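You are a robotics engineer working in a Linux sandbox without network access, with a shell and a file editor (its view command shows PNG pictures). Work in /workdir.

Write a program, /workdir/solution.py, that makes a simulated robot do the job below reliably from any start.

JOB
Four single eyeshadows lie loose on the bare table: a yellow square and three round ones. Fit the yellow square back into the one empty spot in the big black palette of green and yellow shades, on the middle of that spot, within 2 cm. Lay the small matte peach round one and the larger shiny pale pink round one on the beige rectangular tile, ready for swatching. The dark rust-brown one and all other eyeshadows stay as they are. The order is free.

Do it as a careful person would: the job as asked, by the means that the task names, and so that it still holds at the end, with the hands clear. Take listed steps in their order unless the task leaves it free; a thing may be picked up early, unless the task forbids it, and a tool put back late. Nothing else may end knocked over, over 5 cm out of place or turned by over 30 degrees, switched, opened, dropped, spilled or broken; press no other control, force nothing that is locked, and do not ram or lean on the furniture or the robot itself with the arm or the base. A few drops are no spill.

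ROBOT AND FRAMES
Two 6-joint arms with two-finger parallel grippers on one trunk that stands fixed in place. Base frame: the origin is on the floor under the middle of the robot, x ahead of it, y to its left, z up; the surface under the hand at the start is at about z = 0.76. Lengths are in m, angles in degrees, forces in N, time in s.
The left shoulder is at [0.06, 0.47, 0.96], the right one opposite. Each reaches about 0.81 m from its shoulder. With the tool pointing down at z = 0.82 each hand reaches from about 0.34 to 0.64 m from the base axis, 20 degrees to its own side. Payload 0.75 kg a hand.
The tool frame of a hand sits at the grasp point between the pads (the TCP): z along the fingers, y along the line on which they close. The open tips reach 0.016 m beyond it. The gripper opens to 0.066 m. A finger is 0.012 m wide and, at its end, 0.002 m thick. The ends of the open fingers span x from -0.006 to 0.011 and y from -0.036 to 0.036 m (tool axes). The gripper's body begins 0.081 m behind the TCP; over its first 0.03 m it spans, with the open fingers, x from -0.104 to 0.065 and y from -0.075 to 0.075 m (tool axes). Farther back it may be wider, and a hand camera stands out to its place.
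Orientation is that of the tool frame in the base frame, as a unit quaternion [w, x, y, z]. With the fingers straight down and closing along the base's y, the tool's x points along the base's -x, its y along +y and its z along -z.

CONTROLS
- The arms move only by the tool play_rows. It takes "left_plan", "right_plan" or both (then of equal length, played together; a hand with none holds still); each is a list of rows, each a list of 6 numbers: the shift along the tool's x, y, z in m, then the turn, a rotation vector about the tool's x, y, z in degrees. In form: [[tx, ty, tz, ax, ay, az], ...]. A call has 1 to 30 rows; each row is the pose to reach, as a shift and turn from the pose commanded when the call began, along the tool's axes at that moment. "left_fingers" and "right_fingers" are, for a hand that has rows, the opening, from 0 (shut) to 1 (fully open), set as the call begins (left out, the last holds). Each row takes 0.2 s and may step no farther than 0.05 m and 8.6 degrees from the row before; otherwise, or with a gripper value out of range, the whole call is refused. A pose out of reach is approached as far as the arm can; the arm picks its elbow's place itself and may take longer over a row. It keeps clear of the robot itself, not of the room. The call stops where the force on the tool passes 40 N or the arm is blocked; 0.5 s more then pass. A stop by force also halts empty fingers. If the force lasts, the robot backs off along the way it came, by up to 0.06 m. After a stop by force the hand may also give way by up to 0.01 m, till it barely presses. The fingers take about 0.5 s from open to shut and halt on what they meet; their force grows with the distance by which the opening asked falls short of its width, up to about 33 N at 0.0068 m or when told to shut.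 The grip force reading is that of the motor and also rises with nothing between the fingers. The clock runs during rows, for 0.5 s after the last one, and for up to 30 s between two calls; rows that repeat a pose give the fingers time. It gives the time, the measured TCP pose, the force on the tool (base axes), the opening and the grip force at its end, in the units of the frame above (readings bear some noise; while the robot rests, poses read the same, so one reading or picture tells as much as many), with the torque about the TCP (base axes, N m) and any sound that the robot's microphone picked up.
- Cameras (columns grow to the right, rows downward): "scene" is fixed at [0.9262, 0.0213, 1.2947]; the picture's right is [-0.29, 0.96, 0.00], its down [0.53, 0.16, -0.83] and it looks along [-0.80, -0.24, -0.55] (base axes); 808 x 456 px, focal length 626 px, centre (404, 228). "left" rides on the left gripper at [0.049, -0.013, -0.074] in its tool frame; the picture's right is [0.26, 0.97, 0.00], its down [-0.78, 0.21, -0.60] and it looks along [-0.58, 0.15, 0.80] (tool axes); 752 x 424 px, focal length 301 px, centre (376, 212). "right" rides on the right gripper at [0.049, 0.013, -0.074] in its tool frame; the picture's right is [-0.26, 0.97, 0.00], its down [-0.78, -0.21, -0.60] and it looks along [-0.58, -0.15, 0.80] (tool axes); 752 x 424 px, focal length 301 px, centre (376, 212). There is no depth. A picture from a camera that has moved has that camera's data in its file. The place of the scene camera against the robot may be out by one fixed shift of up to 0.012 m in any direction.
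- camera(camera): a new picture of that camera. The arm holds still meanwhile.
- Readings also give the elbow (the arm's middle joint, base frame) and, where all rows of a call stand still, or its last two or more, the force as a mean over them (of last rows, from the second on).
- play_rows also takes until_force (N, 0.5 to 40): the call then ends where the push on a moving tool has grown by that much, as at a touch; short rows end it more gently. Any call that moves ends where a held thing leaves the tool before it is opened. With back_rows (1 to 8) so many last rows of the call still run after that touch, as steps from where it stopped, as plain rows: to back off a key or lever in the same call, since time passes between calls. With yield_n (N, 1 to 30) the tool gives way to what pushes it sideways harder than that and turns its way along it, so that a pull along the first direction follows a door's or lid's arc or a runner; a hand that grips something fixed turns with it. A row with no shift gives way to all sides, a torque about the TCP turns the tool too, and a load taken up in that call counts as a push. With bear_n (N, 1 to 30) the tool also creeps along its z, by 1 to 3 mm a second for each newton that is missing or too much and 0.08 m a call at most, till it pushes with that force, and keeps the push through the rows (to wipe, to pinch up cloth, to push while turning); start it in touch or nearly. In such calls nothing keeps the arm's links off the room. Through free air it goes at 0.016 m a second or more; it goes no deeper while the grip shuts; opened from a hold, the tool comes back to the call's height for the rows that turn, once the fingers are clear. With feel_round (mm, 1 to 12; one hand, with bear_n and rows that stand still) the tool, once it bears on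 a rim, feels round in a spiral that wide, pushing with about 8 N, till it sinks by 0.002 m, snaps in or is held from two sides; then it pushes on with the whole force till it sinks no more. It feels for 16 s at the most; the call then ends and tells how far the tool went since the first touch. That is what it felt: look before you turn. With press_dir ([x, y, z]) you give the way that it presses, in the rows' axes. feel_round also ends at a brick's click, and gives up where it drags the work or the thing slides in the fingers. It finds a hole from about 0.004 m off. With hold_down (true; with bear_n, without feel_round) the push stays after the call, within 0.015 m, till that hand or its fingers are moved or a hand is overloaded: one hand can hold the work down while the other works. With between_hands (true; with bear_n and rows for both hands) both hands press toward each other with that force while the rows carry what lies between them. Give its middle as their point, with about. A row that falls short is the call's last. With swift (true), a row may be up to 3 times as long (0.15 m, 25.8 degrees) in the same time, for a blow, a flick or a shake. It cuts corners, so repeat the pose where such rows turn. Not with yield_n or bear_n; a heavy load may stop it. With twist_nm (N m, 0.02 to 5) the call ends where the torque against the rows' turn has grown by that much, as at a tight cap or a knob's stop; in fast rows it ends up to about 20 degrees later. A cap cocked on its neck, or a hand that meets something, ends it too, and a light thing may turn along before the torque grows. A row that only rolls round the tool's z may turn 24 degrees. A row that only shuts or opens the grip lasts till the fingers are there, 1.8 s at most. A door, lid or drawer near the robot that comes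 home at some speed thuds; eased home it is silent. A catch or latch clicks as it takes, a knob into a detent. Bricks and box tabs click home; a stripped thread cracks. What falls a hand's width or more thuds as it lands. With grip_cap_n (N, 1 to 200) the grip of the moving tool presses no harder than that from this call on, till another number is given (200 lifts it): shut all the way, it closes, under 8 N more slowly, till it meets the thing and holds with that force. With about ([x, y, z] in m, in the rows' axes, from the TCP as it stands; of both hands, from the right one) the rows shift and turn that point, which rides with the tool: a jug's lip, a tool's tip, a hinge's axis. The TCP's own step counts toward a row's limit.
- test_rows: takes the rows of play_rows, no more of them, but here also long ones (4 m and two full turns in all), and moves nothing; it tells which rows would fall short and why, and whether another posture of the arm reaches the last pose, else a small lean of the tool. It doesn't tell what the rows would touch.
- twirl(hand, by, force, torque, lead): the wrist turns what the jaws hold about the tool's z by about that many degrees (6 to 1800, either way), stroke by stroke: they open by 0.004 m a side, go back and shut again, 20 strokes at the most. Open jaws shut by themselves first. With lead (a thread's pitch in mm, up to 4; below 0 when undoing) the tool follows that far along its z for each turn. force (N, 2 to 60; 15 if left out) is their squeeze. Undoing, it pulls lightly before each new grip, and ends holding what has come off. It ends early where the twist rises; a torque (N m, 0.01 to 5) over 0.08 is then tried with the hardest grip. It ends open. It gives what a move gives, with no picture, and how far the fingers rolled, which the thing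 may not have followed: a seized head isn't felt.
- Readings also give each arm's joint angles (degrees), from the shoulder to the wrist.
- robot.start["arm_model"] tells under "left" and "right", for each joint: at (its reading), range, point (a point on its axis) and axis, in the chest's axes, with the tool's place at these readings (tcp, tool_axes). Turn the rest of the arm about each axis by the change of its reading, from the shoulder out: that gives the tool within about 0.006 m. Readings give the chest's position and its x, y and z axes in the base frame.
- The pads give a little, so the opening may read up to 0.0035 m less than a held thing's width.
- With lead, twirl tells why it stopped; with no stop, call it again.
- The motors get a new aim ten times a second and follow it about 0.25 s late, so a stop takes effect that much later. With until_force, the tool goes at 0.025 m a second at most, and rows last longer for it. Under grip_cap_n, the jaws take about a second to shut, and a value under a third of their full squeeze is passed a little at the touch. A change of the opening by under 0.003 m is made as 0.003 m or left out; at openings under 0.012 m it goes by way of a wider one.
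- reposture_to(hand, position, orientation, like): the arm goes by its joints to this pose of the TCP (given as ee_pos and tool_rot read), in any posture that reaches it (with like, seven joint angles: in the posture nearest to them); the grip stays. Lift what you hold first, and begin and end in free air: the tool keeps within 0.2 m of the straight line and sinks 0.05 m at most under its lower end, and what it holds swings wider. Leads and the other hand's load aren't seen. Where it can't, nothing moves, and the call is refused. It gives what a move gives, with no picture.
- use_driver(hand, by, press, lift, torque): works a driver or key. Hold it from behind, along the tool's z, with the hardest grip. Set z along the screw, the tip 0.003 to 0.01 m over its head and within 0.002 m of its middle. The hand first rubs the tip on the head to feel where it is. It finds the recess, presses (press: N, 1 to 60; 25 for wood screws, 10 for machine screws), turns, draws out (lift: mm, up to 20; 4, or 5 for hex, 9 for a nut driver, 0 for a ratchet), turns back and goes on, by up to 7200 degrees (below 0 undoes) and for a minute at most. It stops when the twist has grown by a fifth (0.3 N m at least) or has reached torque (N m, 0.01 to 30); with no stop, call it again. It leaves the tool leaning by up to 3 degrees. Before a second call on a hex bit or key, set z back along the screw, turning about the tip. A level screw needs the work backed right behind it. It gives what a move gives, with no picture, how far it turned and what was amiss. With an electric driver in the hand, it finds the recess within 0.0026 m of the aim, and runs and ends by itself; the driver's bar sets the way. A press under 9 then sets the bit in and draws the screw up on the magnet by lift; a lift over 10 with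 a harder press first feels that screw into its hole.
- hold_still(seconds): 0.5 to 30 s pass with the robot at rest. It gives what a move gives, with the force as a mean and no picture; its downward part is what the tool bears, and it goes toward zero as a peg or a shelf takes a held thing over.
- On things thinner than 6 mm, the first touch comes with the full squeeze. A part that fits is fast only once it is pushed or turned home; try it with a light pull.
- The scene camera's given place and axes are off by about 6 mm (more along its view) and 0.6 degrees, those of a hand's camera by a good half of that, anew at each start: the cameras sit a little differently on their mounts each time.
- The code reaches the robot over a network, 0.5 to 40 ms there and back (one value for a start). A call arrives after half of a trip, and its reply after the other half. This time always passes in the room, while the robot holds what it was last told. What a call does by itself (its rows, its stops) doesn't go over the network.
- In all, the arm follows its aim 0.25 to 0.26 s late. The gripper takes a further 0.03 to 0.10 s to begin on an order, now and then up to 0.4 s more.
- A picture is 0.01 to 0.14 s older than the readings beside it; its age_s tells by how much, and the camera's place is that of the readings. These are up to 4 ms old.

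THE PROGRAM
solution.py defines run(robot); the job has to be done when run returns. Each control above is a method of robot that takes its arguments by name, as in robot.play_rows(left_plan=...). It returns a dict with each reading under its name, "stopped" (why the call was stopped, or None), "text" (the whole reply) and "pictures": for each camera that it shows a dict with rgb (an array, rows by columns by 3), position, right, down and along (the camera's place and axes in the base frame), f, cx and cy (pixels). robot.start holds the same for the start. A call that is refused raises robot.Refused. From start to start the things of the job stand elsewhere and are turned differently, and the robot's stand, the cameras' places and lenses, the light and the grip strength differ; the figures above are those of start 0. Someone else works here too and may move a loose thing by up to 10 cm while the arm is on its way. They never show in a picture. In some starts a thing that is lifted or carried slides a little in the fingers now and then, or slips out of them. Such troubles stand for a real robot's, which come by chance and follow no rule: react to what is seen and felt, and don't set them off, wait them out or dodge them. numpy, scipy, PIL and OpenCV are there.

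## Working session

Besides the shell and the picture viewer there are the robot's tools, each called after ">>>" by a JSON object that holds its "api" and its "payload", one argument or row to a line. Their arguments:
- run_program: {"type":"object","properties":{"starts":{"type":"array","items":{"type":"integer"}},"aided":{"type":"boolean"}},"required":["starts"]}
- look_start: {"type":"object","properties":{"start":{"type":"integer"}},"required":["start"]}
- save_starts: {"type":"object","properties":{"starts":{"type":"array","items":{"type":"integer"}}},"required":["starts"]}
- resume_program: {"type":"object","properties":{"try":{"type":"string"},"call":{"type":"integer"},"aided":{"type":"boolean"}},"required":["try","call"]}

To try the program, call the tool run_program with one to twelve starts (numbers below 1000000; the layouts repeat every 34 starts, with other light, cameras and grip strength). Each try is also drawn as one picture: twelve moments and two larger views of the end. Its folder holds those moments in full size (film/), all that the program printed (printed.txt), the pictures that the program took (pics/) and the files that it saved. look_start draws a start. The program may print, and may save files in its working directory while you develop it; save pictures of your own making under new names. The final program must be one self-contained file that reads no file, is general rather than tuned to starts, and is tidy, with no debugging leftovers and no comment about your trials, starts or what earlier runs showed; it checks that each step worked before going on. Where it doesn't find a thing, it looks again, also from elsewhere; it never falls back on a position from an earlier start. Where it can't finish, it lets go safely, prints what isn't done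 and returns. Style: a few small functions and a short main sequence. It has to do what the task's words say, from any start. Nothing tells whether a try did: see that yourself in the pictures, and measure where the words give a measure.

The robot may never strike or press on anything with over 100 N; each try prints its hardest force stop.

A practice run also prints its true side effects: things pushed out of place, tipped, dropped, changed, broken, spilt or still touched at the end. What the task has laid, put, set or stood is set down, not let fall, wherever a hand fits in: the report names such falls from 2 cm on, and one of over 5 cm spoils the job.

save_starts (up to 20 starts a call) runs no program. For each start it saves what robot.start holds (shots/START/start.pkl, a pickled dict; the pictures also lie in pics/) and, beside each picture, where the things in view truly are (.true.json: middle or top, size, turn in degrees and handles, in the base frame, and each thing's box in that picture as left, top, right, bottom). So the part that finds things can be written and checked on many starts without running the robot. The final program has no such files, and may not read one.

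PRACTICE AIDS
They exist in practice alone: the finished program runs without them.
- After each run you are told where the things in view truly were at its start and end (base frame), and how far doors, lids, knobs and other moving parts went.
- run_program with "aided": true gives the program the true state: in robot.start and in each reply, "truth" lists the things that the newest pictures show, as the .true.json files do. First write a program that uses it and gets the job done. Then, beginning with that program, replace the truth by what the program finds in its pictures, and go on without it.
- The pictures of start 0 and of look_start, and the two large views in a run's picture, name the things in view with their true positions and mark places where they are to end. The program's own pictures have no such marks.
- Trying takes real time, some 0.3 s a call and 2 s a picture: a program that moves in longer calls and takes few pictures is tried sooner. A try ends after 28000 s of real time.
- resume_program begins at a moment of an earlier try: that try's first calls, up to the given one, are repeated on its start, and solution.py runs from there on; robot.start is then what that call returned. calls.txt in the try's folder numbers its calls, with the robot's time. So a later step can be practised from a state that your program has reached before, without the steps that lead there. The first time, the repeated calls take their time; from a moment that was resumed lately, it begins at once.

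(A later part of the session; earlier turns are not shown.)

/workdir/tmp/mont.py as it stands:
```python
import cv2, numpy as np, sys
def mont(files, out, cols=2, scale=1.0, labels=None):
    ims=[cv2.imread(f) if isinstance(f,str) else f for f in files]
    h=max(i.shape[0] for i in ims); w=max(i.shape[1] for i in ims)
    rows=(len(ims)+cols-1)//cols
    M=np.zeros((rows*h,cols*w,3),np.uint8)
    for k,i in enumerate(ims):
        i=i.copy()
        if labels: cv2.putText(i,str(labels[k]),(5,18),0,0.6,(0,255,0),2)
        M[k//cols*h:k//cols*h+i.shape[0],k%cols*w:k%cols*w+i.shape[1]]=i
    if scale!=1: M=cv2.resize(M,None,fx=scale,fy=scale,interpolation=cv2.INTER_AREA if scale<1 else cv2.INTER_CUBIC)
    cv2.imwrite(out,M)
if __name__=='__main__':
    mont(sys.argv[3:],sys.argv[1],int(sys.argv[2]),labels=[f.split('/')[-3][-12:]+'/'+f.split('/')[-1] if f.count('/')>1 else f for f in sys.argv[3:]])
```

>>> {"api": "run_program", "payload": {
  "starts": [2,8,19],
  "aided": true
}}

```text
start 2: the program ran to its end; ended at 272 s after 233 calls; force stops 0; side effects: none; picture: runs/010_start2/film.png
truly, at the start (base frame, m): square light lemon matte eyeshadow middle [0.389, -0.237, 0.762], turned -97.0 degrees; gap among the yellow eyeshadows top [0.531, -0.3, 0.764], turned -90.0 degrees; round peach matte eyeshadow middle [0.283, -0.09, 0.762], turned -30.0 degrees; swatch tile middle [0.378, -0.051, 0.763], turned 174.0 degrees; round salmon metallic eyeshadow middle [0.274, -0.293, 0.762], turned -104.0 degrees; round dusty rust matte eyeshadow middle [0.31, -0.21, 0.762], turned -90.0 degrees; round scarlet matte eyeshadow middle [0.521, -0.024, 0.779], turned -90.0 degrees; square brick satin eyeshadow middle [0.521, -0.05, 0.776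], turned -91.0 degrees; round olive shimmer eyeshadow middle [0.504, -0.403, 0.766], turned -90.0 degrees; round olive satin eyeshadow middle [0.507, -0.377, 0.766], turned -90.0 degrees; square fern green matte eyeshadow middle [0.503, -0.35, 0.766], turned -90.0 degrees; round apricot matte eyeshadow middle [0.527, 0.005, 0.782], turned -90.0 degrees; round apricot satin eyeshadow middle [0.523, 0.034, 0.785], turned -90.0 degrees; round jade satin eyeshadow middle [0.513, -0.323, 0.766], turned -90.0 degrees; round mustard satin eyeshadow middle [0.503, -0.299, 0.766], turned -90.0 degrees; square dusty raspberry satin eyeshadow middle [0.524, 0.07, 0.788], turned -90.0 degrees
truly, at the end (base frame, m): square light lemon matte eyeshadow middle [0.485, -0.297, 0.773], turned -81.0 degrees; gap among the yellow eyeshadows top [0.531, -0.3, 0.764], turned -90.0 degrees; round peach matte eyeshadow middle [0.283, -0.09, 0.762], turned -30.0 degrees; swatch tile middle [0.378, -0.051, 0.763], turned 174.0 degrees; round salmon metallic eyeshadow middle [0.274, -0.293, 0.762], turned -104.0 degrees; release button of the pan lifter middle [0.515, -0.65, 0.88], slid to -0.0 (shut 0.0, open 0.01); magnetic pan lifter middle [0.515, -0.65, 0.822], turned -90.0 degrees; lifter stand middle [0.515, -0.65, 0.782], turned -90.0 degrees; face cloth middle [0.327, -0.827, 0.763], its own corners [[0.224, -0.72, 0.763], [0.219, -0.924, 0.763], [0.424, -0.93, 0.763], [0.429, -0.727, 0.764]], 100% lying open; nine-pan palette middle [0.535, -0.555, 0.765], turned 180.0 degrees; kitchen scale middle [0.59, 0.535, 0.769], turned -90.0 degrees; shader brush middle [0.525, -0.802, 0.784], turned 0.0 degrees; round olive shimmer eyeshadow middle [0.504, -0.403, 0.766], turned -90.0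 degrees; nine-pan palette spine middle [0.595, -0.555, 0.761], turned to -0.0 degrees (shut 0.0, open 90.0); brush rest middle [0.525, -0.815, 0.773], turned -90.0 degrees; blending brush middle [0.525, -0.828, 0.784], turned 0.0 degrees
truly, parts that move: release button of the pan lifter slides from 0 (shut) to 10 (open) mm: -0 at the start, -0 to -0 on the way, -0 at the end; nine-pan palette spine turns from 0 (shut) to 90 (open) degrees: -0 at the start, -0 to -0 on the way, -0 at the end
Setback: the pan is not where it was
Setback: injected
Setback: injected
Setback: no empty spot was found in the palette
Setback: no empty spot was found in the palette
Setback: no empty spot was found in the palette
Setback: no empty spot was found in the palette
Setback: no empty spot was found in the palette
Setback: no empty spot was found in the palette
Setback: no empty spot was found in the palette
Not done: False True

start 8: the program ran to its end; ended at 307 s after 271 calls; force stops 0; side effects: none; picture: runs/010_start8/film.png
truly, at the start (base frame, m): square light lemon matte eyeshadow middle [0.335, -0.287, 0.762], turned -129.0 degrees; gap among the yellow eyeshadows top [0.531, -0.3, 0.764], turned -90.0 degrees; round peach matte eyeshadow middle [0.439, -0.039, 0.762], turned -144.0 degrees; swatch tile middle [0.389, -0.217, 0.763], turned 101.0 degrees; round salmon metallic eyeshadow middle [0.315, -0.157, 0.762], turned -160.0 degrees; round dusty rust matte eyeshadow middle [0.31, -0.21, 0.762], turned -90.0 degrees; round scarlet matte eyeshadow middle [0.521, -0.023, 0.779], turned -90.0 degrees; square brick satin eyeshadow middle [0.521, -0.05, 0.776], turned -91.0 degrees; round apricot matte eyeshadow middle [0.527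, 0.005, 0.782], turned -90.0 degrees; round apricot satin eyeshadow middle [0.523, 0.034, 0.785], turned -90.0 degrees; square dusty raspberry satin eyeshadow middle [0.524, 0.07, 0.788], turned -90.0 degrees; square rosewood shimmer eyeshadow middle [0.549, -0.025, 0.779], turned -91.0 degrees; round brick satin eyeshadow middle [0.547, -0.052, 0.776], turned -90.0 degrees; square apricot matte eyeshadow middle [0.557, 0.001, 0.782], turned -91.0 degrees; round deep watermelon pink matte eyeshadow middle [0.557, 0.036, 0.785], turned -90.0 degrees; round burgundy metallic eyeshadow middle [0.551, 0.07, 0.788], turned -90.0 degrees
truly, at the end (base frame, m): square light lemon matte eyeshadow middle [0.486, -0.291, 0.773], turned 179.0 degrees; gap among the yellow eyeshadows top [0.531, -0.3, 0.764], turned -90.0 degrees; round peach matte eyeshadow middle [0.439, -0.039, 0.762], turned -144.0 degrees; swatch tile middle [0.389, -0.217, 0.763], turned 101.0 degrees; round salmon metallic eyeshadow middle [0.315, -0.157, 0.762], turned -160.0 degrees; release button of the pan lifter middle [0.515, -0.65, 0.88], slid to -0.0 (shut 0.0, open 0.01); magnetic pan lifter middle [0.515, -0.65, 0.822], turned -90.0 degrees; lifter stand middle [0.515, -0.65, 0.782], turned -90.0 degrees; face cloth middle [0.327, -0.827, 0.763], its own corners [[0.224, -0.72, 0.763], [0.219, -0.924, 0.763], [0.424, -0.93, 0.763], [0.43, -0.727, 0.764]], 100% lying open; nine-pan palette middle [0.535, -0.555, 0.765], turned -180.0 degrees; shader brush middle [0.525, -0.802, 0.784], turned 0.0 degrees; kitchen scale middle [0.59, 0.535, 0.769], turned -90.0 degrees; brush rest middle [0.525, -0.815, 0.773], turned -90.0 degrees; round olive shimmer eyeshadow middle [0.504, -0.403, 0.766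], turned -90.0 degrees; nine-pan palette spine middle [0.595, -0.555, 0.761], turned to -0.0 degrees (shut 0.0, open 90.0); blending brush middle [0.525, -0.827, 0.784], turned 0.0 degrees
truly, parts that move: release button of the pan lifter slides from 0 (shut) to 10 (open) mm: -0 at the start, -0 to -0 on the way, -0 at the end; nine-pan palette spine turns from 0 (shut) to 90 (open) degrees: -0 at the start, -0 to -0 on the way, -0 at the end
Setback: injected
Setback: no empty spot was found in the palette
Setback: no empty spot was found in the palette
Setback: no empty spot was found in the palette
Setback: no empty spot was found in the palette
Setback: no empty spot was found in the palette
Setback: no empty spot was found in the palette
Setback: no empty spot was found in the palette
Setback: no empty spot was found in the palette
Setback: no empty spot was found in the palette
Not done: False True

start 19: the program ran to its end; ended at 145 s after 88 calls; force stops 0; side effects: none; picture: runs/010_start19/film.png
truly, at the start (base frame, m): square light lemon matte eyeshadow middle [0.404, -0.248, 0.762], turned 163.0 degrees; gap among the yellow eyeshadows top [0.531, -0.3, 0.764], turned -90.0 degrees; round peach matte eyeshadow middle [0.3, 0.038, 0.762], turned 146.0 degrees; swatch tile middle [0.311, -0.093, 0.763], turned 61.0 degrees; round salmon metallic eyeshadow middle [0.405, -0.383, 0.762], turned -175.0 degrees; round dusty rust matte eyeshadow middle [0.31, -0.21, 0.762], turned -90.0 degrees; round scarlet matte eyeshadow middle [0.521, -0.024, 0.779], turned -90.0 degrees; square brick satin eyeshadow middle [0.521, -0.05, 0.776], turned -91.0 degrees; round apricot matte eyeshadow middle [0.527, 0.005, 0.782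], turned -90.0 degrees; round apricot satin eyeshadow middle [0.523, 0.034, 0.785], turned -90.0 degrees; square dusty raspberry satin eyeshadow middle [0.524, 0.07, 0.788], turned -90.0 degrees; square rosewood shimmer eyeshadow middle [0.549, -0.025, 0.779], turned -91.0 degrees; round brick satin eyeshadow middle [0.547, -0.052, 0.776], turned -90.0 degrees; square apricot matte eyeshadow middle [0.557, 0.001, 0.782], turned -91.0 degrees; round deep watermelon pink matte eyeshadow middle [0.557, 0.035, 0.785], turned -90.0 degrees; round burgundy metallic eyeshadow middle [0.551, 0.07, 0.788], turned -90.0 degrees
truly, at the end (base frame, m): square light lemon matte eyeshadow middle [0.514, -0.301, 0.769], turned 74.0 degrees; gap among the yellow eyeshadows top [0.531, -0.3, 0.764], turned -90.0 degrees; round peach matte eyeshadow middle [0.3, 0.038, 0.762], turned 146.0 degrees; swatch tile middle [0.311, -0.093, 0.763], turned 61.0 degrees; round salmon metallic eyeshadow middle [0.405, -0.383, 0.762], turned -175.0 degrees; release button of the pan lifter middle [0.515, -0.65, 0.88], slid to -0.0 (shut 0.0, open 0.01); recipe board middle [0.32, 0.53, 0.761], turned -90.0 degrees; rubber stamp middle [0.415, 0.48, 0.799], turned -90.0 degrees; magnetic pan lifter middle [0.515, -0.65, 0.822], turned -90.0 degrees; lifter stand middle [0.515, -0.65, 0.782], turned -90.0 degrees; kitchen scale tare button middle [0.504, 0.48, 0.779], slid to -0.0 (shut 0.0, open 0.002); face cloth middle [0.327, -0.827, 0.763], its own corners [[0.224, -0.72, 0.763], [0.219, -0.924, 0.763], [0.424, -0.93, 0.763], [0.429, -0.727, 0.764]], 100% lying open; nine-pan palette middle [0.535, -0.555, 0.765], turned 180.0 degrees; shader brush middle [0.525, -0.802, 0.784], turned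 0.0 degrees; kitchen scale middle [0.59, 0.535, 0.769], turned -90.0 degrees; round olive shimmer eyeshadow middle [0.501, -0.403, 0.766], turned -91.0 degrees
truly, parts that move: nine-pan palette spine turns from 0 (shut) to 90 (open) degrees: -0 at the start, -0 to -0 on the way, -0 at the end; kitchen scale tare button slides from 0 (shut) to 2 (open) mm: -0 at the start, -0 to -0 on the way, -0 at the end; release button of the pan lifter slides from 0 (shut) to 10 (open) mm: -0 at the start, -0 to -0 on the way, -0 at the end
Setback: the pan is not where it was
Setback: injected
Setback: injected
Setback: the pans about the gap are not as they were
Setback: the pans about the gap are not as they were
Setback: the pans about the gap are not as they were
Setback: the pans about the gap are not as they were
Setback: the pans about the gap are not as they were
Setback: the pans about the gap are not as they were
Setback: the pans about the gap are not as they were
Not done: False True
```

```bash
cd /workdir; cat src/main.py
```

```text
"""Fits the loose yellow eyeshadow into its palette and lays the two pale round ones on the tile.

The scene camera tells what lies where. Each hand then closes in by its own camera: the outline
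of a pan shows how the hand is really tilted and how high it is, and the outline of the fingers
shows where the camera sits. Lengths are in m and angles in radians.
"""
from contextlib import suppress
from copy import copy
from dataclasses import dataclass
from itertools import product

import cv2
import numpy as np
from scipy.ndimage import gaussian_filter1d, map_coordinates
from scipy.optimize import least_squares, minimize
from scipy.spatial.transform import Rotation

TABLE = 0.76
RADIUS, PAN_HEIGHT = 0.013, 0.0035          # half the width of a pan, and its height
PAN_TOP = TABLE + PAN_HEIGHT
TILE_SIZE, TILE_TOP = np.array([0.10, 0.07]), TABLE + 0.007
PALETTE_TOP = TABLE + 0.0075                # of the pans in the palette
WORK_AREA = np.array([[0.18, -0.60], [0.80, 0.36]])
CARRY = TABLE + 0.026                       # low, so that a pan that slips comes to no harm

TIP = np.array([0, 0, 0.016])               # the fingertips in the tool frame
FINGER_PARTS = [                            # blade and root of a finger, from its tip
    np.array([[5, 0, 0], [-5, 0, 0], [5, 2, 0], [12, 19, -41], [-30, 7, -70]]) / 1000,
    np.array([[10, 18, -40], [10, 200, -40], [-100, 200, -60], [-30, 7, -70]]) / 1000]
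HELD_PAN = np.array([[x, y, z] for x in (-0.018, 0.018) for y in (-0.014, 0.014) for z in (0, -0.004)])
FULL_OPENING, GRIP_OPENING = 0.066, 0.042
GRIP_FORCE = 15
ARM_SPAN, HAND_LENGTH = 0.588, 0.216        # shoulder to wrist with a bent elbow; wrist to tips
REACH = 0.605                               # from the shoulder, with the hand nearly upright
JOINTS = [0, 1, 3, 4, 5, 6]
FRICTION = np.radians([0.18, 1.1, 0.45, 0.15, 0.4, 0.3])    # how far a joint trails its command
SAG = np.radians([0, -0.9, 0.45, 0, -0.45, 0])
ARM_DOUBT, PAN_DOUBT = (0.04, 0.04, 0.005), (0.12, 0.12, 0.003)     # in tilt about x and y, and in height


class Setback(Exception):
    """A step did not work out, and the table has to be looked at afresh."""


@dataclass(eq=False)
class Thing:
    kind: str                               # "square", "round" or "tile"
    xy: np.ndarray
    yaw: float = 0.0
    paleness: float = 1.0                   # blue over red
    z: float = PAN_TOP

    def distance(self, places):
        if self.kind == "tile":
            return box_distance(places, self.xy, self.yaw, TILE_SIZE / 2)
        return length(places - self.xy) - 1.2 * RADIUS


def note(*args):
    pass


# ---------------------------------------------------------------- geometry

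def length(vector):
    return np.linalg.norm(vector, axis=-1)


def direction(angle):
    return np.stack([np.cos(angle), np.sin(angle)], -1)


def bearing(vector):
    return np.arctan2(vector[1], vector[0])


def wrap(angle, period):
    return (angle + period / 2) % period - period / 2


def turn(vector):
    return Rotation.from_rotvec(vector).as_matrix()


def turn_between(start, end):
    return Rotation.from_matrix(end @ start.T).as_rotvec()


def hand_axes(heading, lean=0.0):
    """Tool axes with the fingers down, leaning along the heading and closing across it."""
    return turn([0, 0, heading]) @ turn([0, np.pi - lean, 0])


def box_distance(points, centre, yaw, half):
    """Signed distance of points from a rectangle."""
    over = np.abs((points - centre) @ turn([0, 0, yaw])[:2, :2]) - half
    return length(np.maximum(over, 0)) + np.minimum(over.max(-1), 0)


# ---------------------------------------------------------------- pictures

class View:
    """A picture, the pose of its camera and the pixels that the fingers leave free."""

    def __init__(self, picture):
        self.rgb = np.asarray(picture["rgb"], np.float32)
        self.position = np.array(picture["position"], float)
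        axes = np.array([picture[name] for name in ("right", "down", "along")]).T
        self.axes = Rotation.from_matrix(axes).as_matrix()
        self.focal = picture["f"]
        self.middle = np.array([picture["cx"], picture["cy"]]) - 0.5
        self.free = np.ones(self.rgb.shape[:2], np.uint8)
        self.pivot = self.position.copy()

    def project(self, points):
        local = (points - self.position) @ self.axes
        return self.middle + self.focal * local[..., :2] / np.maximum(local[..., 2:], 1e-4)

    def pixels(self, xy, z):
        return self.project(np.concatenate([xy, np.full_like(xy[..., :1], z)], -1))

    def corrected(self, correction):
        """The camera's pose after a tilt about x and y round the pivot, and a rise."""
        tilt = turn([correction[0], correction[1], 0])
        return self.pivot + tilt @ (self.position - self.pivot) + [0, 0, correction[2]], tilt @ self.axes

    def correct(self, correction):
        self.position, self.axes = self.corrected(correction)
        self.pivot = self.pivot + [0, 0, correction[2]]

    def ground(self, pixels, z, correction=(0, 0, 0)):
        position, axes = self.corrected(correction)
        rays = np.c_[(pixels - self.middle) / self.focal, np.ones(len(pixels))] @ axes.T
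        return position[:2] + rays[:, :2] * (z - position[2]) / rays[:, 2:]

    def hide(self, points, margin):
        hull = cv2.convexHull(self.project(points).clip(-5000, 5000).astype(np.int32))
        cv2.fillPoly(self.free, [hull], 0)
        cv2.polylines(self.free, [hull], True, 0, 2 * margin)

    def plan(self, area, z, step):
        """The area seen from straight above: its colours, where it is seen, and each pixel's place."""
        xy = np.stack(np.meshgrid(*[np.arange(low, high, step) for low, high in area.T], indexing="ij"), -1)
        pixels = self.pixels(xy, z).astype(np.float32)
        seen = cv2.remap(self.free, pixels, None, cv2.INTER_NEAREST) > 0
        return cv2.remap(self.rgb, pixels, None, cv2.INTER_LINEAR), seen, xy


def sample(image, pixels, order=1):
    return map_coordinates(image, [pixels[..., 1], pixels[..., 0]], order=order)


def around(centre, half):
    return np.array([centre - half, centre + half])


def disc(size):
    return cv2.getStructuringElement(cv2.MORPH_ELLIPSE, (size, size))


def warmth(rgb):
    """High on the pans and the tile, low on the dark table and in its bluish glare."""
    return rgb[..., 0] - 0.4 * rgb[..., 2]


def identify(contour, rgb, seen, xy):
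    """The pan or tile that a bright patch in a plan of 1 mm a pixel is, or None."""
    area = cv2.contourArea(contour)
    if not 330 < area < 9500 or area < 0.9 * cv2.contourArea(cv2.convexHull(contour)):
        return None
    points = contour[:, 0, ::-1].astype(np.float32)
    centre, sides, degrees = cv2.minAreaRect(points)
    inside = cv2.drawContours(np.zeros(seen.shape, np.uint8), [contour], 0, 1, -1)
    border = (cv2.dilate(inside, np.ones((9, 9))) > cv2.dilate(inside, np.ones((5, 5))))
    colour = np.median(rgb[inside > 0], axis=0)
    whole = seen[border].mean() > 0.9 and inside.sum() == inside[1:-1, 1:-1].sum()
    if not whole or warmth(colour) < np.percentile(warmth(rgb[border]), 70) + 25:
        return None
    place = xy[0, 0] + 0.001 * np.array(centre)
    if np.all(np.abs(0.001 * np.sort(sides)[::-1] / TILE_SIZE - 1) < 0.22) and area > 0.8 * np.prod(sides):
        return Thing("tile", place, np.radians(degrees + 90 * (sides[1] > sides[0])))
    if min(sides) < 20 or max(sides) > 33:
        return None
    spokes = (points - centre) @ [1, 1j]
    corners = np.mean((np.abs(spokes) / np.abs(spokes).mean() - 1) * (spokes / np.abs(spokes)) ** 4)
    square = abs(corners) > 0.03 and colour[1] > 0.75 * colour[0]
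    return Thing("square" if square else "round", place, np.angle(-corners) / 4, colour[2] / colour[0])


def spot(view, area):
    """The pans and tiles that stand out from the table at several levels of brightness."""
    rgb, seen, xy = view.plan(area, PAN_TOP, 0.001)
    warm = cv2.GaussianBlur(warmth(rgb), (0, 0), 0.7)
    groups = []
    for level, size in product(range(30, 200, 8), (7, 35)):
        mask = cv2.morphologyEx(((warm > level) & seen).astype(np.uint8), cv2.MORPH_OPEN, disc(size))
        for contour in cv2.findContours(mask, cv2.RETR_EXTERNAL, cv2.CHAIN_APPROX_NONE)[0]:
            thing = identify(contour, rgb, seen, xy)
            if thing and (thing.kind == "tile") == (size > 7):
                group = next((g for g in groups if length(g[0].xy - thing.xy) < 0.008
                              and (g[0].kind == "tile") == (thing.kind == "tile")), None)
                groups.append([thing]) if group is None else group.append(thing)
    return [group[len(group) // 2] for group in groups if len(group) > 1]


def outline(shape, square, offsets):
    """Points across the rim of a pan (x, y, yaw): 72 places round it, by the outward offsets."""
    index = np.arange(72)
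    angles = shape[2] + (index // 18 * np.pi / 2 if square else index * np.pi / 36)
    along = (index % 18 / 8.5 - 1) * 0.8 * RADIUS * square
    feet = shape[:2] + direction(angles + np.pi / 2) * along[:, None]
    return feet[:, None] + direction(angles)[:, None] * (RADIUS + offsets)[:, None]


def rim_pixels(view, shape, square, z, width):
    """Where the picture falls off most steeply across the rim of a pan, its visible wall allowed for."""
    points = outline(shape, square, np.linspace(-width, width, 41))
    points = points[sample(view.free, view.pixels(points, z), 0).all(1)]
    if not len(points):
        return np.zeros((0, 2))
    pixels, warm = view.pixels(points, z), view.rgb @ np.float32([0.6, 0.4, -0.4])
    spacing = length(pixels[:, 1] - pixels[:, 0])

    def fall(image, across):
        return -gaussian_filter1d(sample(image, across), 0.5 / np.median(spacing), order=1) / spacing[:, None]

    top, blue, foot = fall(warm, pixels), fall(view.rgb[..., 2], pixels), fall(warm, view.pixels(points, z - PAN_HEIGHT))
    top = np.where((top.max(1) > 0.35 * blue.max(1))[:, None], top, blue)
    wall = np.sum((view.position[:2] - points[:, 20]) * (points[:, 1] - points[:, 0]), -1) > 0
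    steps = np.sqrt(top.clip(0)) + 0.65 * wall[:, None] * np.sqrt(foot.clip(0))
    rows, near = np.arange(len(top)), steps[:, 3:-3].argmax(1) + 3
    best = near - 2 + top[rows[:, None], near[:, None] + np.arange(-2, 3)].argmax(1)
    before, peak, after = (top[rows, best + k] for k in (-1, 0, 1))
    part = np.clip(0.5 * (before - after) / np.minimum(before - 2 * peak + after, -1e-6), -1, 1)
    found = pixels[rows, best] + part[:, None] * (pixels[rows, best + 1] - pixels[rows, best])
    return found[(peak > 3.5) & (best > 1) & (best < 39)]


def trace(view, area, z, square, least):
    """Poses (x, y, yaw) at which the picture's edges follow the outline of a pan, the best first."""
    rgb, seen, xy = view.plan(area, z, 0.0005)
    smooth = cv2.GaussianBlur(np.log(rgb + 20), (0, 0), 1.0)
    slopes = cv2.Sobel(smooth, -1, 0, 1) + 1j * cv2.Sobel(smooth, -1, 1, 0)
    edges = seen * (slopes ** 2).sum(-1) / ((np.abs(slopes) ** 2).sum(-1) + 0.02)
    yaws, scores = np.radians(np.arange(0, 90 if square else 1, 4)), []
    for yaw in yaws:
        points = outline(np.array([0, 0, yaw]), square, np.linspace(-0.0005, 0.0005, 3))
        kernel = np.zeros((81, 81), complex)
        ways = ((points[:, 2:] - points[:, :1]) @ [1000, 1000j]) ** 2
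        np.add.at(kernel, tuple(np.rint(points / 0.0005 + 40).astype(int).T), ways.T / 216)
        scores.append(sum(cv2.filter2D(part(edges).copy(), -1, part(kernel).copy()) for part in (np.real, np.imag)))
    score, yaw = np.max(scores, 0), yaws[np.argmax(scores, 0)]
    peaks = (score == cv2.dilate(score, np.ones((25, 25)))) & (score > least)
    note("trace", np.sort(score[(score == cv2.dilate(score, np.ones((25, 25))))])[::-1][:5])
    return np.c_[xy[peaks], yaw[peaks]][np.argsort(-score[peaks])]


def fit_pans(view, shapes, square, z, doubt=ARM_DOUBT):
    """Fits pans (x, y, yaw) with level tops at height z, and corrects the view to agree with them.

    Gives the pans whose rims were found, and the correction (tilt about x and y, rise).
    """
    shapes, total = np.array(shapes, float).reshape(-1, 3), np.zeros(3)
    for width, tolerance in ((0.0035, 0.001), (0.002, 0.0005), (0.0012, 0.0004)):
        rims = [rim_pixels(view, shape, square, z, width) for shape in shapes]
        shapes, rims = shapes[[len(rim) > 24 for rim in rims]], [rim for rim in rims if len(rim) > 24]
        if not rims:
            break
        owner = np.repeat(np.arange(len(rims)), [len(rim) for rim in rims])
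        pixels, centres = np.concatenate(rims), view.pixels(shapes[:, :2], z)

        def placed(x):
            return np.c_[view.ground(centres, z, x[:3]), shapes[:, 2]] + x[3:].reshape(-1, 3) * [1, 1, square]

        def misfit(x):
            points, pans = view.ground(pixels, z, x[:3]), placed(x)
            gaps = (box_distance(points, pans[0, :2], pans[0, 2], RADIUS) if square
                    else length(points - pans[owner, :2]) - RADIUS)
            gaps = np.sign(gaps) * np.sqrt(np.log1p((gaps / 0.0002) ** 2))
            return np.r_[0.5 * gaps, (total + x[:3]) / doubt, x[3:]]

        x = least_squares(misfit, np.zeros(3 + shapes.size), method="lm", x_scale=0.001, max_nfev=600).x
        close = np.abs(misfit(x)[:len(owner)]) < 0.5 * np.sqrt(np.log1p((tolerance / 0.0002) ** 2))
        shapes = placed(x)[np.bincount(owner, close) > 24]
        view.correct(x[:3])
        total += x[:3]
    return shapes, total


def fit_near(view, top, square, least, doubt):
    """The pose of the pan whose top is about here, and the correction that makes it level at this height."""
    traced = trace(view, around(top[:2], 0.032), top[2], square, least)
    fitted, correction = fit_pans(view, traced[length(traced[:, :2] - top[:2]) < 0.012][:1], square, top[2], doubt)
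    note("fit", top, fitted, correction)
    if not len(fitted):
        raise Setback("the pan is not where it was")
    return fitted[0], correction


def locate(view, top, square):
    """The middle of a pan's top, its yaw and its tilt, however it lies or is held near this place."""
    probe = copy(view)
    probe.pivot = top
    pose, correction = fit_near(probe, top, square, 0.3, PAN_DOUBT)
    top = view.position + view.axes @ probe.axes.T @ (np.r_[pose[:2], top[2]] - probe.position)
    return top, pose[2], length(correction[:2])


def colour_at(view, xy, z):
    return np.median(view.plan(around(xy, 0.007), z, 0.001)[0], (0, 1))


def bareness(rgb, seen, size):
    """Low where the palette's black floor shows, with or without glare, and high on any shade."""
    shade = np.where(seen, rgb[..., :2].max(-1) - 0.8 * rgb[..., 2], 100)
    return cv2.filter2D(shade, -1, disc(size) / disc(size).sum())


def find_palette(view):
    """How far ahead the green and yellow pans begin, and the barest place among them."""
    rgb, seen, xy = view.plan(WORK_AREA, PALETTE_TOP, 0.002)
    red, green, blue = np.moveaxis(rgb, -1, 0)
< truncated lines 324-698 >
...= table.clearances(pan.xy + corners @ turn([0, 0, -heading])[:2, :2], pan).min()
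        return abs(heading - facing) + 6 * arm.lean_for(np.r_[pan.xy, TABLE - 0.01], heading) - 300 * min(free, 0.006)

    return min(facing + turns, key=cost)


def sight(arm, pan, level):
    """Brings the pan's pose up to date; one that is known to lie level corrects the arm as well."""
    top, square = np.r_[pan.xy, pan.z], pan.kind == "square"
    if level:
        pose, correction = fit_near(arm.look(), top, square, 0.6, ARM_DOUBT)
        arm.correct(correction)
        pan.xy, pan.yaw = pose[:2], pose[2]
    else:
        top, pan.yaw, _ = locate(arm.look(), top, square)
        pan.xy, pan.z = top[:2], top[2]


def grip(arm, pan, heading, lean=0.0, level=False):
    """Closes in on the pan picture by picture, grips it by its sides and lifts it.

    Beside a level pan the fingertips go down to the table; beside any other they touch nothing.
    """
    lead = np.zeros(2)
    for height in (0.027, 0.009, 0.009, 0.009):
        heading += wrap(pan.yaw - heading, np.pi / 2) * (pan.kind == "square")
        arm.move(np.r_[pan.xy + lead, pan.z + height], heading, lean, GRIP_OPENING)
        sight(arm, pan, level)
        if height > 0.02:
            continue
        ahead, floor = 0.008 * np.sin(arm.lean) * direction(heading), pan.z - PAN_HEIGHT + 0.005 * np.sin(arm.lean)
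        if level:
            arm.touch_down(pan.xy + ahead + lead, floor, floor + 0.001)
        else:
            arm.hover(np.r_[pan.xy + ahead + lead, floor + 0.0018])
        sight(arm, pan, level)
        miss = pan.xy + ahead - arm.tip[:2]
        note("under", 1e3 * miss @ direction(heading), 1e3 * miss @ direction(heading + np.pi / 2), arm.tip[2], floor, pan.z)
        if abs(miss @ direction(heading)) < 0.0025 and length(miss) < 0.006 and not (level and arm.tip[2] > floor + 0.002):
            break
        lead += 0.7 * miss.clip(-0.004, 0.004)
    else:
        raise Setback("the fingers did not come down beside the pan")
    arm.set_fingers(0)
    arm.rise(CARRY)
    if not arm.holding:
        raise Setback("the pan was not gripped")


def pick_up(arm, table, pan, lean=0.0):
    """Takes a pan that lies flat on the bare table."""
    arm.travel(np.r_[pan.xy, TABLE + 0.07], choose_heading(arm, table, pan), lean)
    view = arm.look()
    found = recognise(view, table, pan)
    fitted, correction = fit_pans(view, [*found.xy, found.yaw], pan.kind == "square", PAN_TOP)
    arm.correct(correction)
    if len(fitted):
        found.xy, found.yaw = fitted[0, :2], fitted[0, 2]
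    table.things.remove(pan)
    grip(arm, found, arm.heading, lean, level=True)


def pick_up_stray(arm, table, pan):
    """Takes a pan that has come to lie on or against the edge of something."""
    table.things = [thing for thing in table.things if thing.kind == "tile" or length(thing.xy - pan.xy) > 0.015]
    arm.travel(np.r_[pan.xy, pan.z + 0.04], choose_heading(arm, table, pan))
    grip(arm, pan, arm.heading)


def carry(arm, table, goal, heading):
    """Carries the pan low, by the way that leads over the least of the other things."""
    start, parts = arm.tip[:2], np.linspace(0, 1, 25)[:, None, None]
    corners = np.r_[[(start + goal) / 2], table.PLACES[arm.distance(table.PLACES) < max(arm.distance(goal), 0.55)]]

    def leg_cost(end):
        nearness = np.clip(1.5 - table.clearances(end + parts * (corners - end)) / 0.025, 0, 1)
        return length(corners - end) * (1 + 8 * nearness.sum(0).mean(0))

    cost = leg_cost(start) + leg_cost(goal)
    if cost.min() < cost[0] - 0.05:
        arm.move(np.r_[corners[cost.argmin()], CARRY], (arm.heading + heading) / 2, arm.lean)
    arm.move(np.r_[goal, CARRY], heading, arm.lean)
    if not arm.holding:
        raise Setback("the pan has slipped out")


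def let_go(arm):
    arm.set_fingers(2 * RADIUS + 0.007)
    arm.rise(TABLE + 0.04)


def set_aside(arm, table, near):
    """Sets the held pan down on bare table, close to this place."""
    places = table.PLACES[(table.clearances(table.PLACES).min(0) > 0.04) & (arm.distance(table.PLACES) < 0.57)]
    arm.rise(CARRY)
    while len(places):
        place = places[length(places - near).argmin()]
        carry(arm, table, place, arm.facing(place))
        rgb, seen, _ = arm.look(past_pan=True).plan(around(place, 0.03), PAN_TOP, 0.002)
        note("aside", place, np.mean(warmth(rgb)[seen] > 70))
        if np.mean(warmth(rgb)[seen] > 70) < 0.02:
            arm.touch_down(place, TABLE)
            return let_go(arm)
        places = places[length(places - place) > 0.06]
    raise Setback("no room to set the pan down")


# ---------------------------------------------------------------- the square

@dataclass
class Gap:
    """The empty spot and the round pans about it, in the reckoning that the arm had there."""
    pose: np.ndarray
    pans: np.ndarray
    tilt: np.ndarray
    offset: np.ndarray


def map_gap(arm, guess):
    """Looks over the palette with the empty hand till it has seen the whole rim of the gap."""
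    for place in guess + np.array([[0, 0], [0, 0.04], [0, -0.04], [-0.03, 0], [0.04, 0], [0.08, 0]]):
        for height, ahead in ((0.06, -0.015), (0.035, -0.005), (0.045, 0.01)):
            arm.travel(np.r_[place + [ahead, 0], PALETTE_TOP + height], 0.0)
            view = arm.look()
            pans, correction = palette_pans(view, place)
            arm.correct(correction)
            pose = find_gap(view, pans)
            note("gap", pose, pans, correction)
            if pose is None:
                break
            if height < 0.05 and ringed(pose, pans):
                pose[2] = arm.facing(pose) + wrap(pose[2] - arm.facing(pose), np.pi / 2)
                return Gap(pose, pans, arm.tilt.copy(), arm.offset.copy())
            place = pose[:2]
    raise Setback("no empty spot was found in the palette")


def sight_gap(arm, gap):
    """Takes a picture and lines it and the arm's reckoning up with the pans about the gap."""
    view = arm.look()
    pans, correction = palette_pans(view, gap.pose[:2])
    shifts = np.array([min(gap.pans[:, :2] - pan[:2], key=length) for pan in pans]).reshape(-1, 2)
    agreed = max((shifts[length(shifts - shift) < 0.001] for shift in shifts if length(shift) < 0.01), key=len, default=[])
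    note("sight", len(pans), len(agreed), correction, np.median(agreed, 0), np.std(agreed, 0))
    if len(agreed) < 2:
        raise Setback("the pans about the gap are not as they were")
    arm.correct(correction)
    arm.offset[:2] += np.median(agreed, 0)
    view.position[:2] += np.median(agreed, 0)
    return view


def lower_into_gap(arm, table, gap):
    """Steers the held square till it is clear of all its neighbours and just over them, and lets go."""
    arm.tilt, arm.offset = gap.tilt.copy(), gap.offset.copy()
    carry(arm, table, gap.pose[:2], gap.pose[2])
    for step in range(10):
        top, yaw, tilt = locate(sight_gap(arm, gap), arm.tip + [0, 0, PAN_HEIGHT], True)
        if tilt > 0.2:
            raise Setback("the square hangs askew in the fingers")
        free, height = room(top[:2], yaw, gap.pans), top[2] - PAN_HEIGHT - PALETTE_TOP
        note("held", 1e3 * (top - arm.tip), "off", 1e3 * (top[:2] - gap.pose[:2]), np.degrees(wrap(yaw - gap.pose[2], np.pi / 2)), "free", 1e3 * free, "h", 1e3 * height, tilt)
        if 0.001 - 0.0001 * step < height < 0.004 + 0.0002 * step and free > 0.0012 - 0.0001 * step:
            break
        goal = np.r_[gap.pose[:2], PALETTE_TOP + PAN_HEIGHT + (0.0028 if step else 0.007)]
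        heading = bearing(-arm.axes[:, 0]) + wrap(gap.pose[2] - yaw, np.pi / 2)
        arm.move(arm.tip + goal - top, heading, arm.lean, step=0.005)
    let_go(arm)


def square_in_palette(arm, gap):
    """The square, if it lies in the palette or against it, and whether that is on the floor of the gap."""
    arm.tilt, arm.offset = gap.tilt.copy(), gap.offset.copy()
    for back in (0.01, 0.05):
        arm.travel(np.r_[gap.pose[:2] - [back, 0], PALETTE_TOP + 0.04], gap.pose[2])
        view = sight_gap(arm, gap)
        for pose in trace(view, around(gap.pose[:2] - [back, 0], 0.07), PALETTE_TOP + 0.002, True, 0.6):
            red, green, blue = colour_at(view, pose[:2], PALETTE_TOP)
            note("candidate", pose, red, green, blue)
            if red > 0.9 * green > blue and pose[0] < gap.pose[0] + 0.03 and length(gap.pans[:, :2] - pose[:2]).min() > 0.003:
                top, yaw, tilt = locate(view, np.r_[pose[:2], PALETTE_TOP + 0.002], True)
                note("seated", 1e3 * (top[:2] - gap.pose[:2]), np.degrees(yaw - gap.pose[2]), 1e3 * (top[2] - PALETTE_TOP), tilt)
                seated = length(top[:2] - gap.pose[:2]) < 0.006 and top[2] + RADIUS * tilt < PALETTE_TOP + 0.0015
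                return Thing("square", top[:2], yaw, z=top[2]), seated
    return None, False


def nudge(arm, gap, square):
    """Pushes in a square that rests on a neighbour, by closing the fingers about the gap to its width."""
    headings = gap.pose[2] + np.array([0, np.pi / 2 * np.sign(arm.facing(gap.pose) - gap.pose[2])])
    heading = min(headings, key=lambda angle: abs((square.xy - gap.pose[:2]) @ direction(angle)))
    arm.travel(np.r_[gap.pose[:2], PALETTE_TOP + 0.04], heading)
    for height in (0.02, 0.008):
        arm.move(np.r_[gap.pose[:2], PALETTE_TOP + height], heading, opening=0.056)
        sight_gap(arm, gap)
    arm.hover(np.r_[gap.pose[:2], PALETTE_TOP + 0.001])
    arm.set_fingers(2 * RADIUS + 0.001)
    let_go(arm)


def fit_square(table):
    """One attempt at the square; tells whether it lies in the gap."""
    arm = table.nearest(table.search(lambda: [table.hollow], "the palette"))
    if table.gap is None or table.of_kind("square"):
        table.align(map_gap(arm, table.hollow))
    gap = table.gap
    stray, seated = (None, False) if table.of_kind("square") else square_in_palette(arm, gap)
    if seated:
        return True
    if stray is None:
        pan = table.search(lambda: table.of_kind("square"), "the yellow square")
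        pick_up(table.take(arm), table, pan, arm.lean_for(np.r_[gap.pose[:2], TABLE], gap.pose[2]))
        lower_into_gap(arm, table, gap)
    elif length(stray.xy - gap.pose[:2]) < 0.011 and stray.z < PALETTE_TOP + 0.001:
        nudge(arm, gap, stray)
    else:
        pick_up_stray(arm, table, stray)
        lower_into_gap(arm, table, gap)
    return square_in_palette(arm, gap)[1]


# ---------------------------------------------------------------- the round ones

def view_tile(arm, tile):
    """A hand's picture that holds the whole tile, whose pose is brought up to date by it."""
    for back in (0.025, 0.04, 0.055):
        heading = arm.facing(tile.xy)
        arm.travel(np.r_[tile.xy - back * direction(heading), TABLE + 0.085], heading)
        view = arm.look()
        match_tile(view, tile)
        _, seen, xy = view.plan(around(tile.xy, 0.07), TILE_TOP, 0.002)
        note("whole", seen[tile.distance(xy) < 0].mean())
        if seen[tile.distance(xy) < 0].mean() > 0.94:
            return view
    raise Setback("the tile can't be seen whole")


def inspect_tile(arm, table, tile):
    """The pale pans that lie well on the tile, and those that lie across its edge or on each other."""
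    view, laid, strays = view_tile(arm, tile), [], []
    rust = [pan for pan in table.of_kind("round") if pan not in table.pale_rounds()]
    places = trace(view, around(tile.xy, 0.10), TILE_TOP + PAN_HEIGHT, False, 0.53)[:, :2]
    for index, xy in enumerate(places):
        red, _, blue = colour_at(view, xy, TILE_TOP)
        note("circle", xy, tile.distance(xy), red, blue / red)
        if tile.distance(xy) < 0.019 and red > blue > 0.42 * red and all(length(pan.xy - xy) > 0.015 for pan in rust):
            well = tile.distance(xy) < -0.008 and np.all(length(places[index + 1:] - xy) > 0.023)
            (laid if well else strays).append(Thing("round", xy, z=TILE_TOP + 0.002))
    return laid, strays


def lay_on_tile(arm, table, tile, laid):
    """Sets the held pan down on the tile, away from the one that may lie there."""
    places = np.array([[x, y] for x in (0.02, -0.02, 0.028, -0.028) for y in (0, 0.013, -0.013)])

    def slot(place):
        return tile.xy + turn([0, 0, tile.yaw])[:2, :2] @ place

    place = max(places, key=lambda place: min([0.038] + [length(pan.xy - slot(place)) for pan in laid]))
    table.things += laid
    carry(arm, table, slot(place), arm.facing(slot(place)))
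    match_tile(arm.look(past_pan=True), tile)
    arm.move(np.r_[slot(place), TILE_TOP + 0.009], arm.heading, arm.lean)
    match_tile(arm.look(past_pan=True), tile)
    arm.touch_down(slot(place), TILE_TOP)
    match_tile(arm.look(past_pan=True), tile)
    if length(arm.tip[:2] - slot(place)) > 0.008:
        raise Setback("the pan is not over its place on the tile")
    let_go(arm)


def lay_round(table):
    """One attempt at a round pan; tells whether both lie on the tile already."""
    tile = table.search(lambda: table.of_kind("tile"), "the tile")

    def lean(arm, *things):
        return max(arm.lean_for(np.r_[thing.xy, TABLE - 0.015], arm.facing(thing.xy)) for thing in things)

    def best(*things):
        return min(table.arms, key=lambda arm: (lean(arm, *things), arm.distance(things[0].xy)))

    arm = table.take(best(*table.pale_rounds()[:1], tile))
    laid, strays = inspect_tile(arm, table, tile)
    if len(laid) >= 2:
        return True
    if strays:
        pick_up_stray(arm, table, strays[0])
    else:
        pan = table.search(table.pale_rounds, "a pale round pan")
        if lean(arm, pan, tile) > max(np.radians(14), lean(best(pan), pan) + 0.05, lean(best(tile), tile) + 0.05):
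            pick_up(table.take(best(pan)), table, pan)
            set_aside(best(pan), table, np.array([0.28, 0.0]))
            return False
        pick_up(table.take(arm), table, pan, lean(arm, pan, tile))
    lay_on_tile(arm, table, tile, laid)
    return False


# ---------------------------------------------------------------- the sequence

def recover(table):
    """After a setback: sets down what is held and gets the hands off the table."""
    for arm in table.arms:
        if arm.holding:
            with suppress(Setback):
                set_aside(arm, table, arm.tip[:2])
        if arm.tip[2] < TABLE + 0.06:
            with suppress(Setback):
                arm.rise(TABLE + 0.06, GRIP_OPENING if arm.gripping else None)


def persist(step, table, attempts):
    for _ in range(attempts):
        try:
            table.survey()
            if step(table):
                return True
        except Setback as setback:
            print("Setback:", setback)
            note("SETBACK", setback)
            recover(table)
    return False


def run(robot):
    table = Table(robot)
    square, rounds = persist(fit_square, table, 6), persist(lay_round, table, 10)
    table.take(None)
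    print("Done." if square and rounds else f"Not done: {square} {rounds}")
```

```bash
cd /workdir; cat src/debug.py; echo ------; cat src/inject.py; echo -----; cat tmp/sum.py; echo ----; cat tmp/rv.py; ls runs
```

```text
# ======== debug wrapper
import pickle as _pickle, traceback as _tb, sys as _sys
np.set_printoptions(precision=4, suppress=True, linewidth=250)
_LOG, _TXT, _SEEN = [], [], {}
def _short(a):
    if isinstance(a, View): return "view"
    if isinstance(a, Thing): return "%s(%.4f,%.4f,%.0f,%.2f)" % (a.kind, *a.xy, np.degrees(a.yaw), a.paleness)
    if isinstance(a, (list, tuple)): return "[" + " ".join(_short(x) for x in a) + "]"
    if isinstance(a, np.ndarray) and a.ndim == 2 and len(a) > 2: return "<%d>" % len(a)
    if isinstance(a, float): return "%.4f" % a
    return str(a)
def note(*args):
    _TXT.append("%3d %6.1f " % (_R.n, _R.clock) + " ".join(_short(a) for a in args) + (" F %s" % _R.last.get(args[1] + "_ft_force") if args[0] in ("move", "fingers") else ""))
    _LOG.append(("note", _R.n, [dict(position=a.position.copy(), axes=a.axes.copy(), pivot=a.pivot.copy(), free=np.packbits(a.free)) if isinstance(a, View) else _short(a) if isinstance(a, (Thing, list, Exception)) else a for a in args]))
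class _Rec:
    def __init__(s, robot): s._r, s.start, s.Refused, s.n, s.clock = robot, robot.start, robot.Refused, 0, 0.0
    def __getattr__(s, name):
        def call(**kw):
            r = getattr(s._r, name)(**kw); s.n += 1; s.last = r; s.clock = r.get("clock", s.clock)
            _LOG.append((name, s.n, kw, {k: ({c: {x: y for x, y in p.items() if x != "rgb"} for c, p in v.items()} if k == "pictures" else v) for k, v in r.items()}))
            if r.get("stopped"): note("STOP", r["stopped"], r["text"][:300].replace("\n", " | "))
            for t in r.get("truth") or []:
                for key in ("light lemon matte", "round peach matte", "salmon metallic", "swatch tile"):
                    if key in t["name"] and _SEEN.get(key) != t.get("centre"):
                        _SEEN[key] = t.get("centre"); _TXT.append("           truth %s %s %s" % (key[-12:], t.get("centre"), t.get("yaw")))
            return r
        return call
_run = run
def run(robot):
    global _R
    _R = _Rec(robot)
    try: _run(_R)
    except Exception: print(_tb.format_exc()[-900:])
    finally:
        open("log.txt", "w").write("\n".join(_TXT) + "\n"); _pickle.dump(_LOG, open("log.pkl", "wb"))
------

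# ======== test harness: lets go of the pan at an awkward place, to exercise the re-grip
_rng = np.random.default_rng()
_left = {"square": 4, "round": 0}
_lower, _lay = lower_into_gap, lay_on_tile
def lower_into_gap(arm, table, gap):
    if _left["square"]:
        _left["square"] -= 1
        arm.tilt, arm.offset = gap.tilt.copy(), gap.offset.copy()
        back = _rng.uniform(0.015, 0.072)
        off = [-back, _rng.uniform(-0.012, 0.012)] if _left["square"] else _rng.uniform(0.003, 0.009) * direction(_rng.uniform(0, 6.28))
        carry(arm, table, gap.pose[:2] + off, gap.pose[2] + _rng.uniform(-0.3, 0.3) * (1 if _left["square"] else 0.3))
        arm.set_fingers(0.04); note("INJECT square", np.array(off))
        raise Setback("injected")
    _lower(arm, table, gap)
_persist = persist
def persist(step, table, attempts): return _persist(step, table, attempts + 4) if step is fit_square else True
-----
import sys,glob,re
keys=sys.argv[2].split(',') if len(sys.argv)>2 else ['SETBACK','INJECT','seated','under']
for d in sorted(glob.glob(f'/workdir/runs/{sys.argv[1]}_start*'),key=lambda d:int(d.split('start')[-1])):
    L=open(d+'/log.txt').read().splitlines(); print('==',d.split('/')[-1])
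    for i,l in enumerate(L):
        if any(' '+k in l for k in keys) and 'injected' not in l: print(l[:120])
----
import sys,pickle,json,glob; sys.path[:0]=['/workdir/tmp','/workdir/src']
import numpy as np, cv2
import main
from main import *
from mont import mont
np.set_printoptions(precision=4,suppress=True,linewidth=200)
def rundir(r): return r if '/' in r else glob.glob(f'/workdir/runs/{r}*')[0]
_c={}
def log(r):
    d=rundir(r)
    if d not in _c: _c[d]=pickle.load(open(d+'/log.pkl','rb'))
    return _c[d]
def view(r,n,final=True):
    """the view of call n; poses as they were when look() returned"""
    L=log(r); d=rundir(r)
    e=next(e for e in L if e[0]=='camera' and e[1]==n); cam=e[2]['camera']
    p=dict(e[3]['pictures'][cam]); p['rgb']=cv2.imread([f for f in sorted(glob.glob(f'{d}/pics/*.png')) if '/000_' not in f][[x[1] for x in L if x[0]=='camera'].index(n)])[...,::-1]
    v=View(p)
    for e in L:
        if e[0]=='note' and e[1]==n and e[2][0]=='look':
            q=e[2][2]; v.position,v.axes,v.pivot=q['position'].copy(),q['axes'].copy(),q['pivot'].copy()
            v.free=np.unpackbits(q['free'])[:v.free.size].reshape(v.free.shape)
    return v
def notes(r,n): return [e[2] for e in log(r) if e[0]=='note' and e[1]==n]
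def show(v):
    im=v.rgb.astype(np.uint8)[...,::-1].copy()
    cv2.drawContours(im,cv2.findContours(v.free.copy(),cv2.RETR_LIST,1)[0],-1,(255,0,255),1); return im
if __name__=='__main__':
    a=sys.argv[1:]; r=None; ims=[]; lab=[]
    for x in a:
        if 'start' in x: r=x
        else: ims.append(show(view(r,int(x)))); lab.append(f'{r} {x}')
    mont(ims,'/workdir/tmp/a.png',2,labels=lab)
003_start0
004_start1
004_start2
004_start3
005_start2
006_start0
006_start1
006_start3
006_start4
007_start0
007_start1
007_start3
007_start7
008_start1
008_start11
008_start12
008_start14
008_start22
008_start5
009_start16
009_start29
009_start5
010_start19
010_start2
010_start8
```

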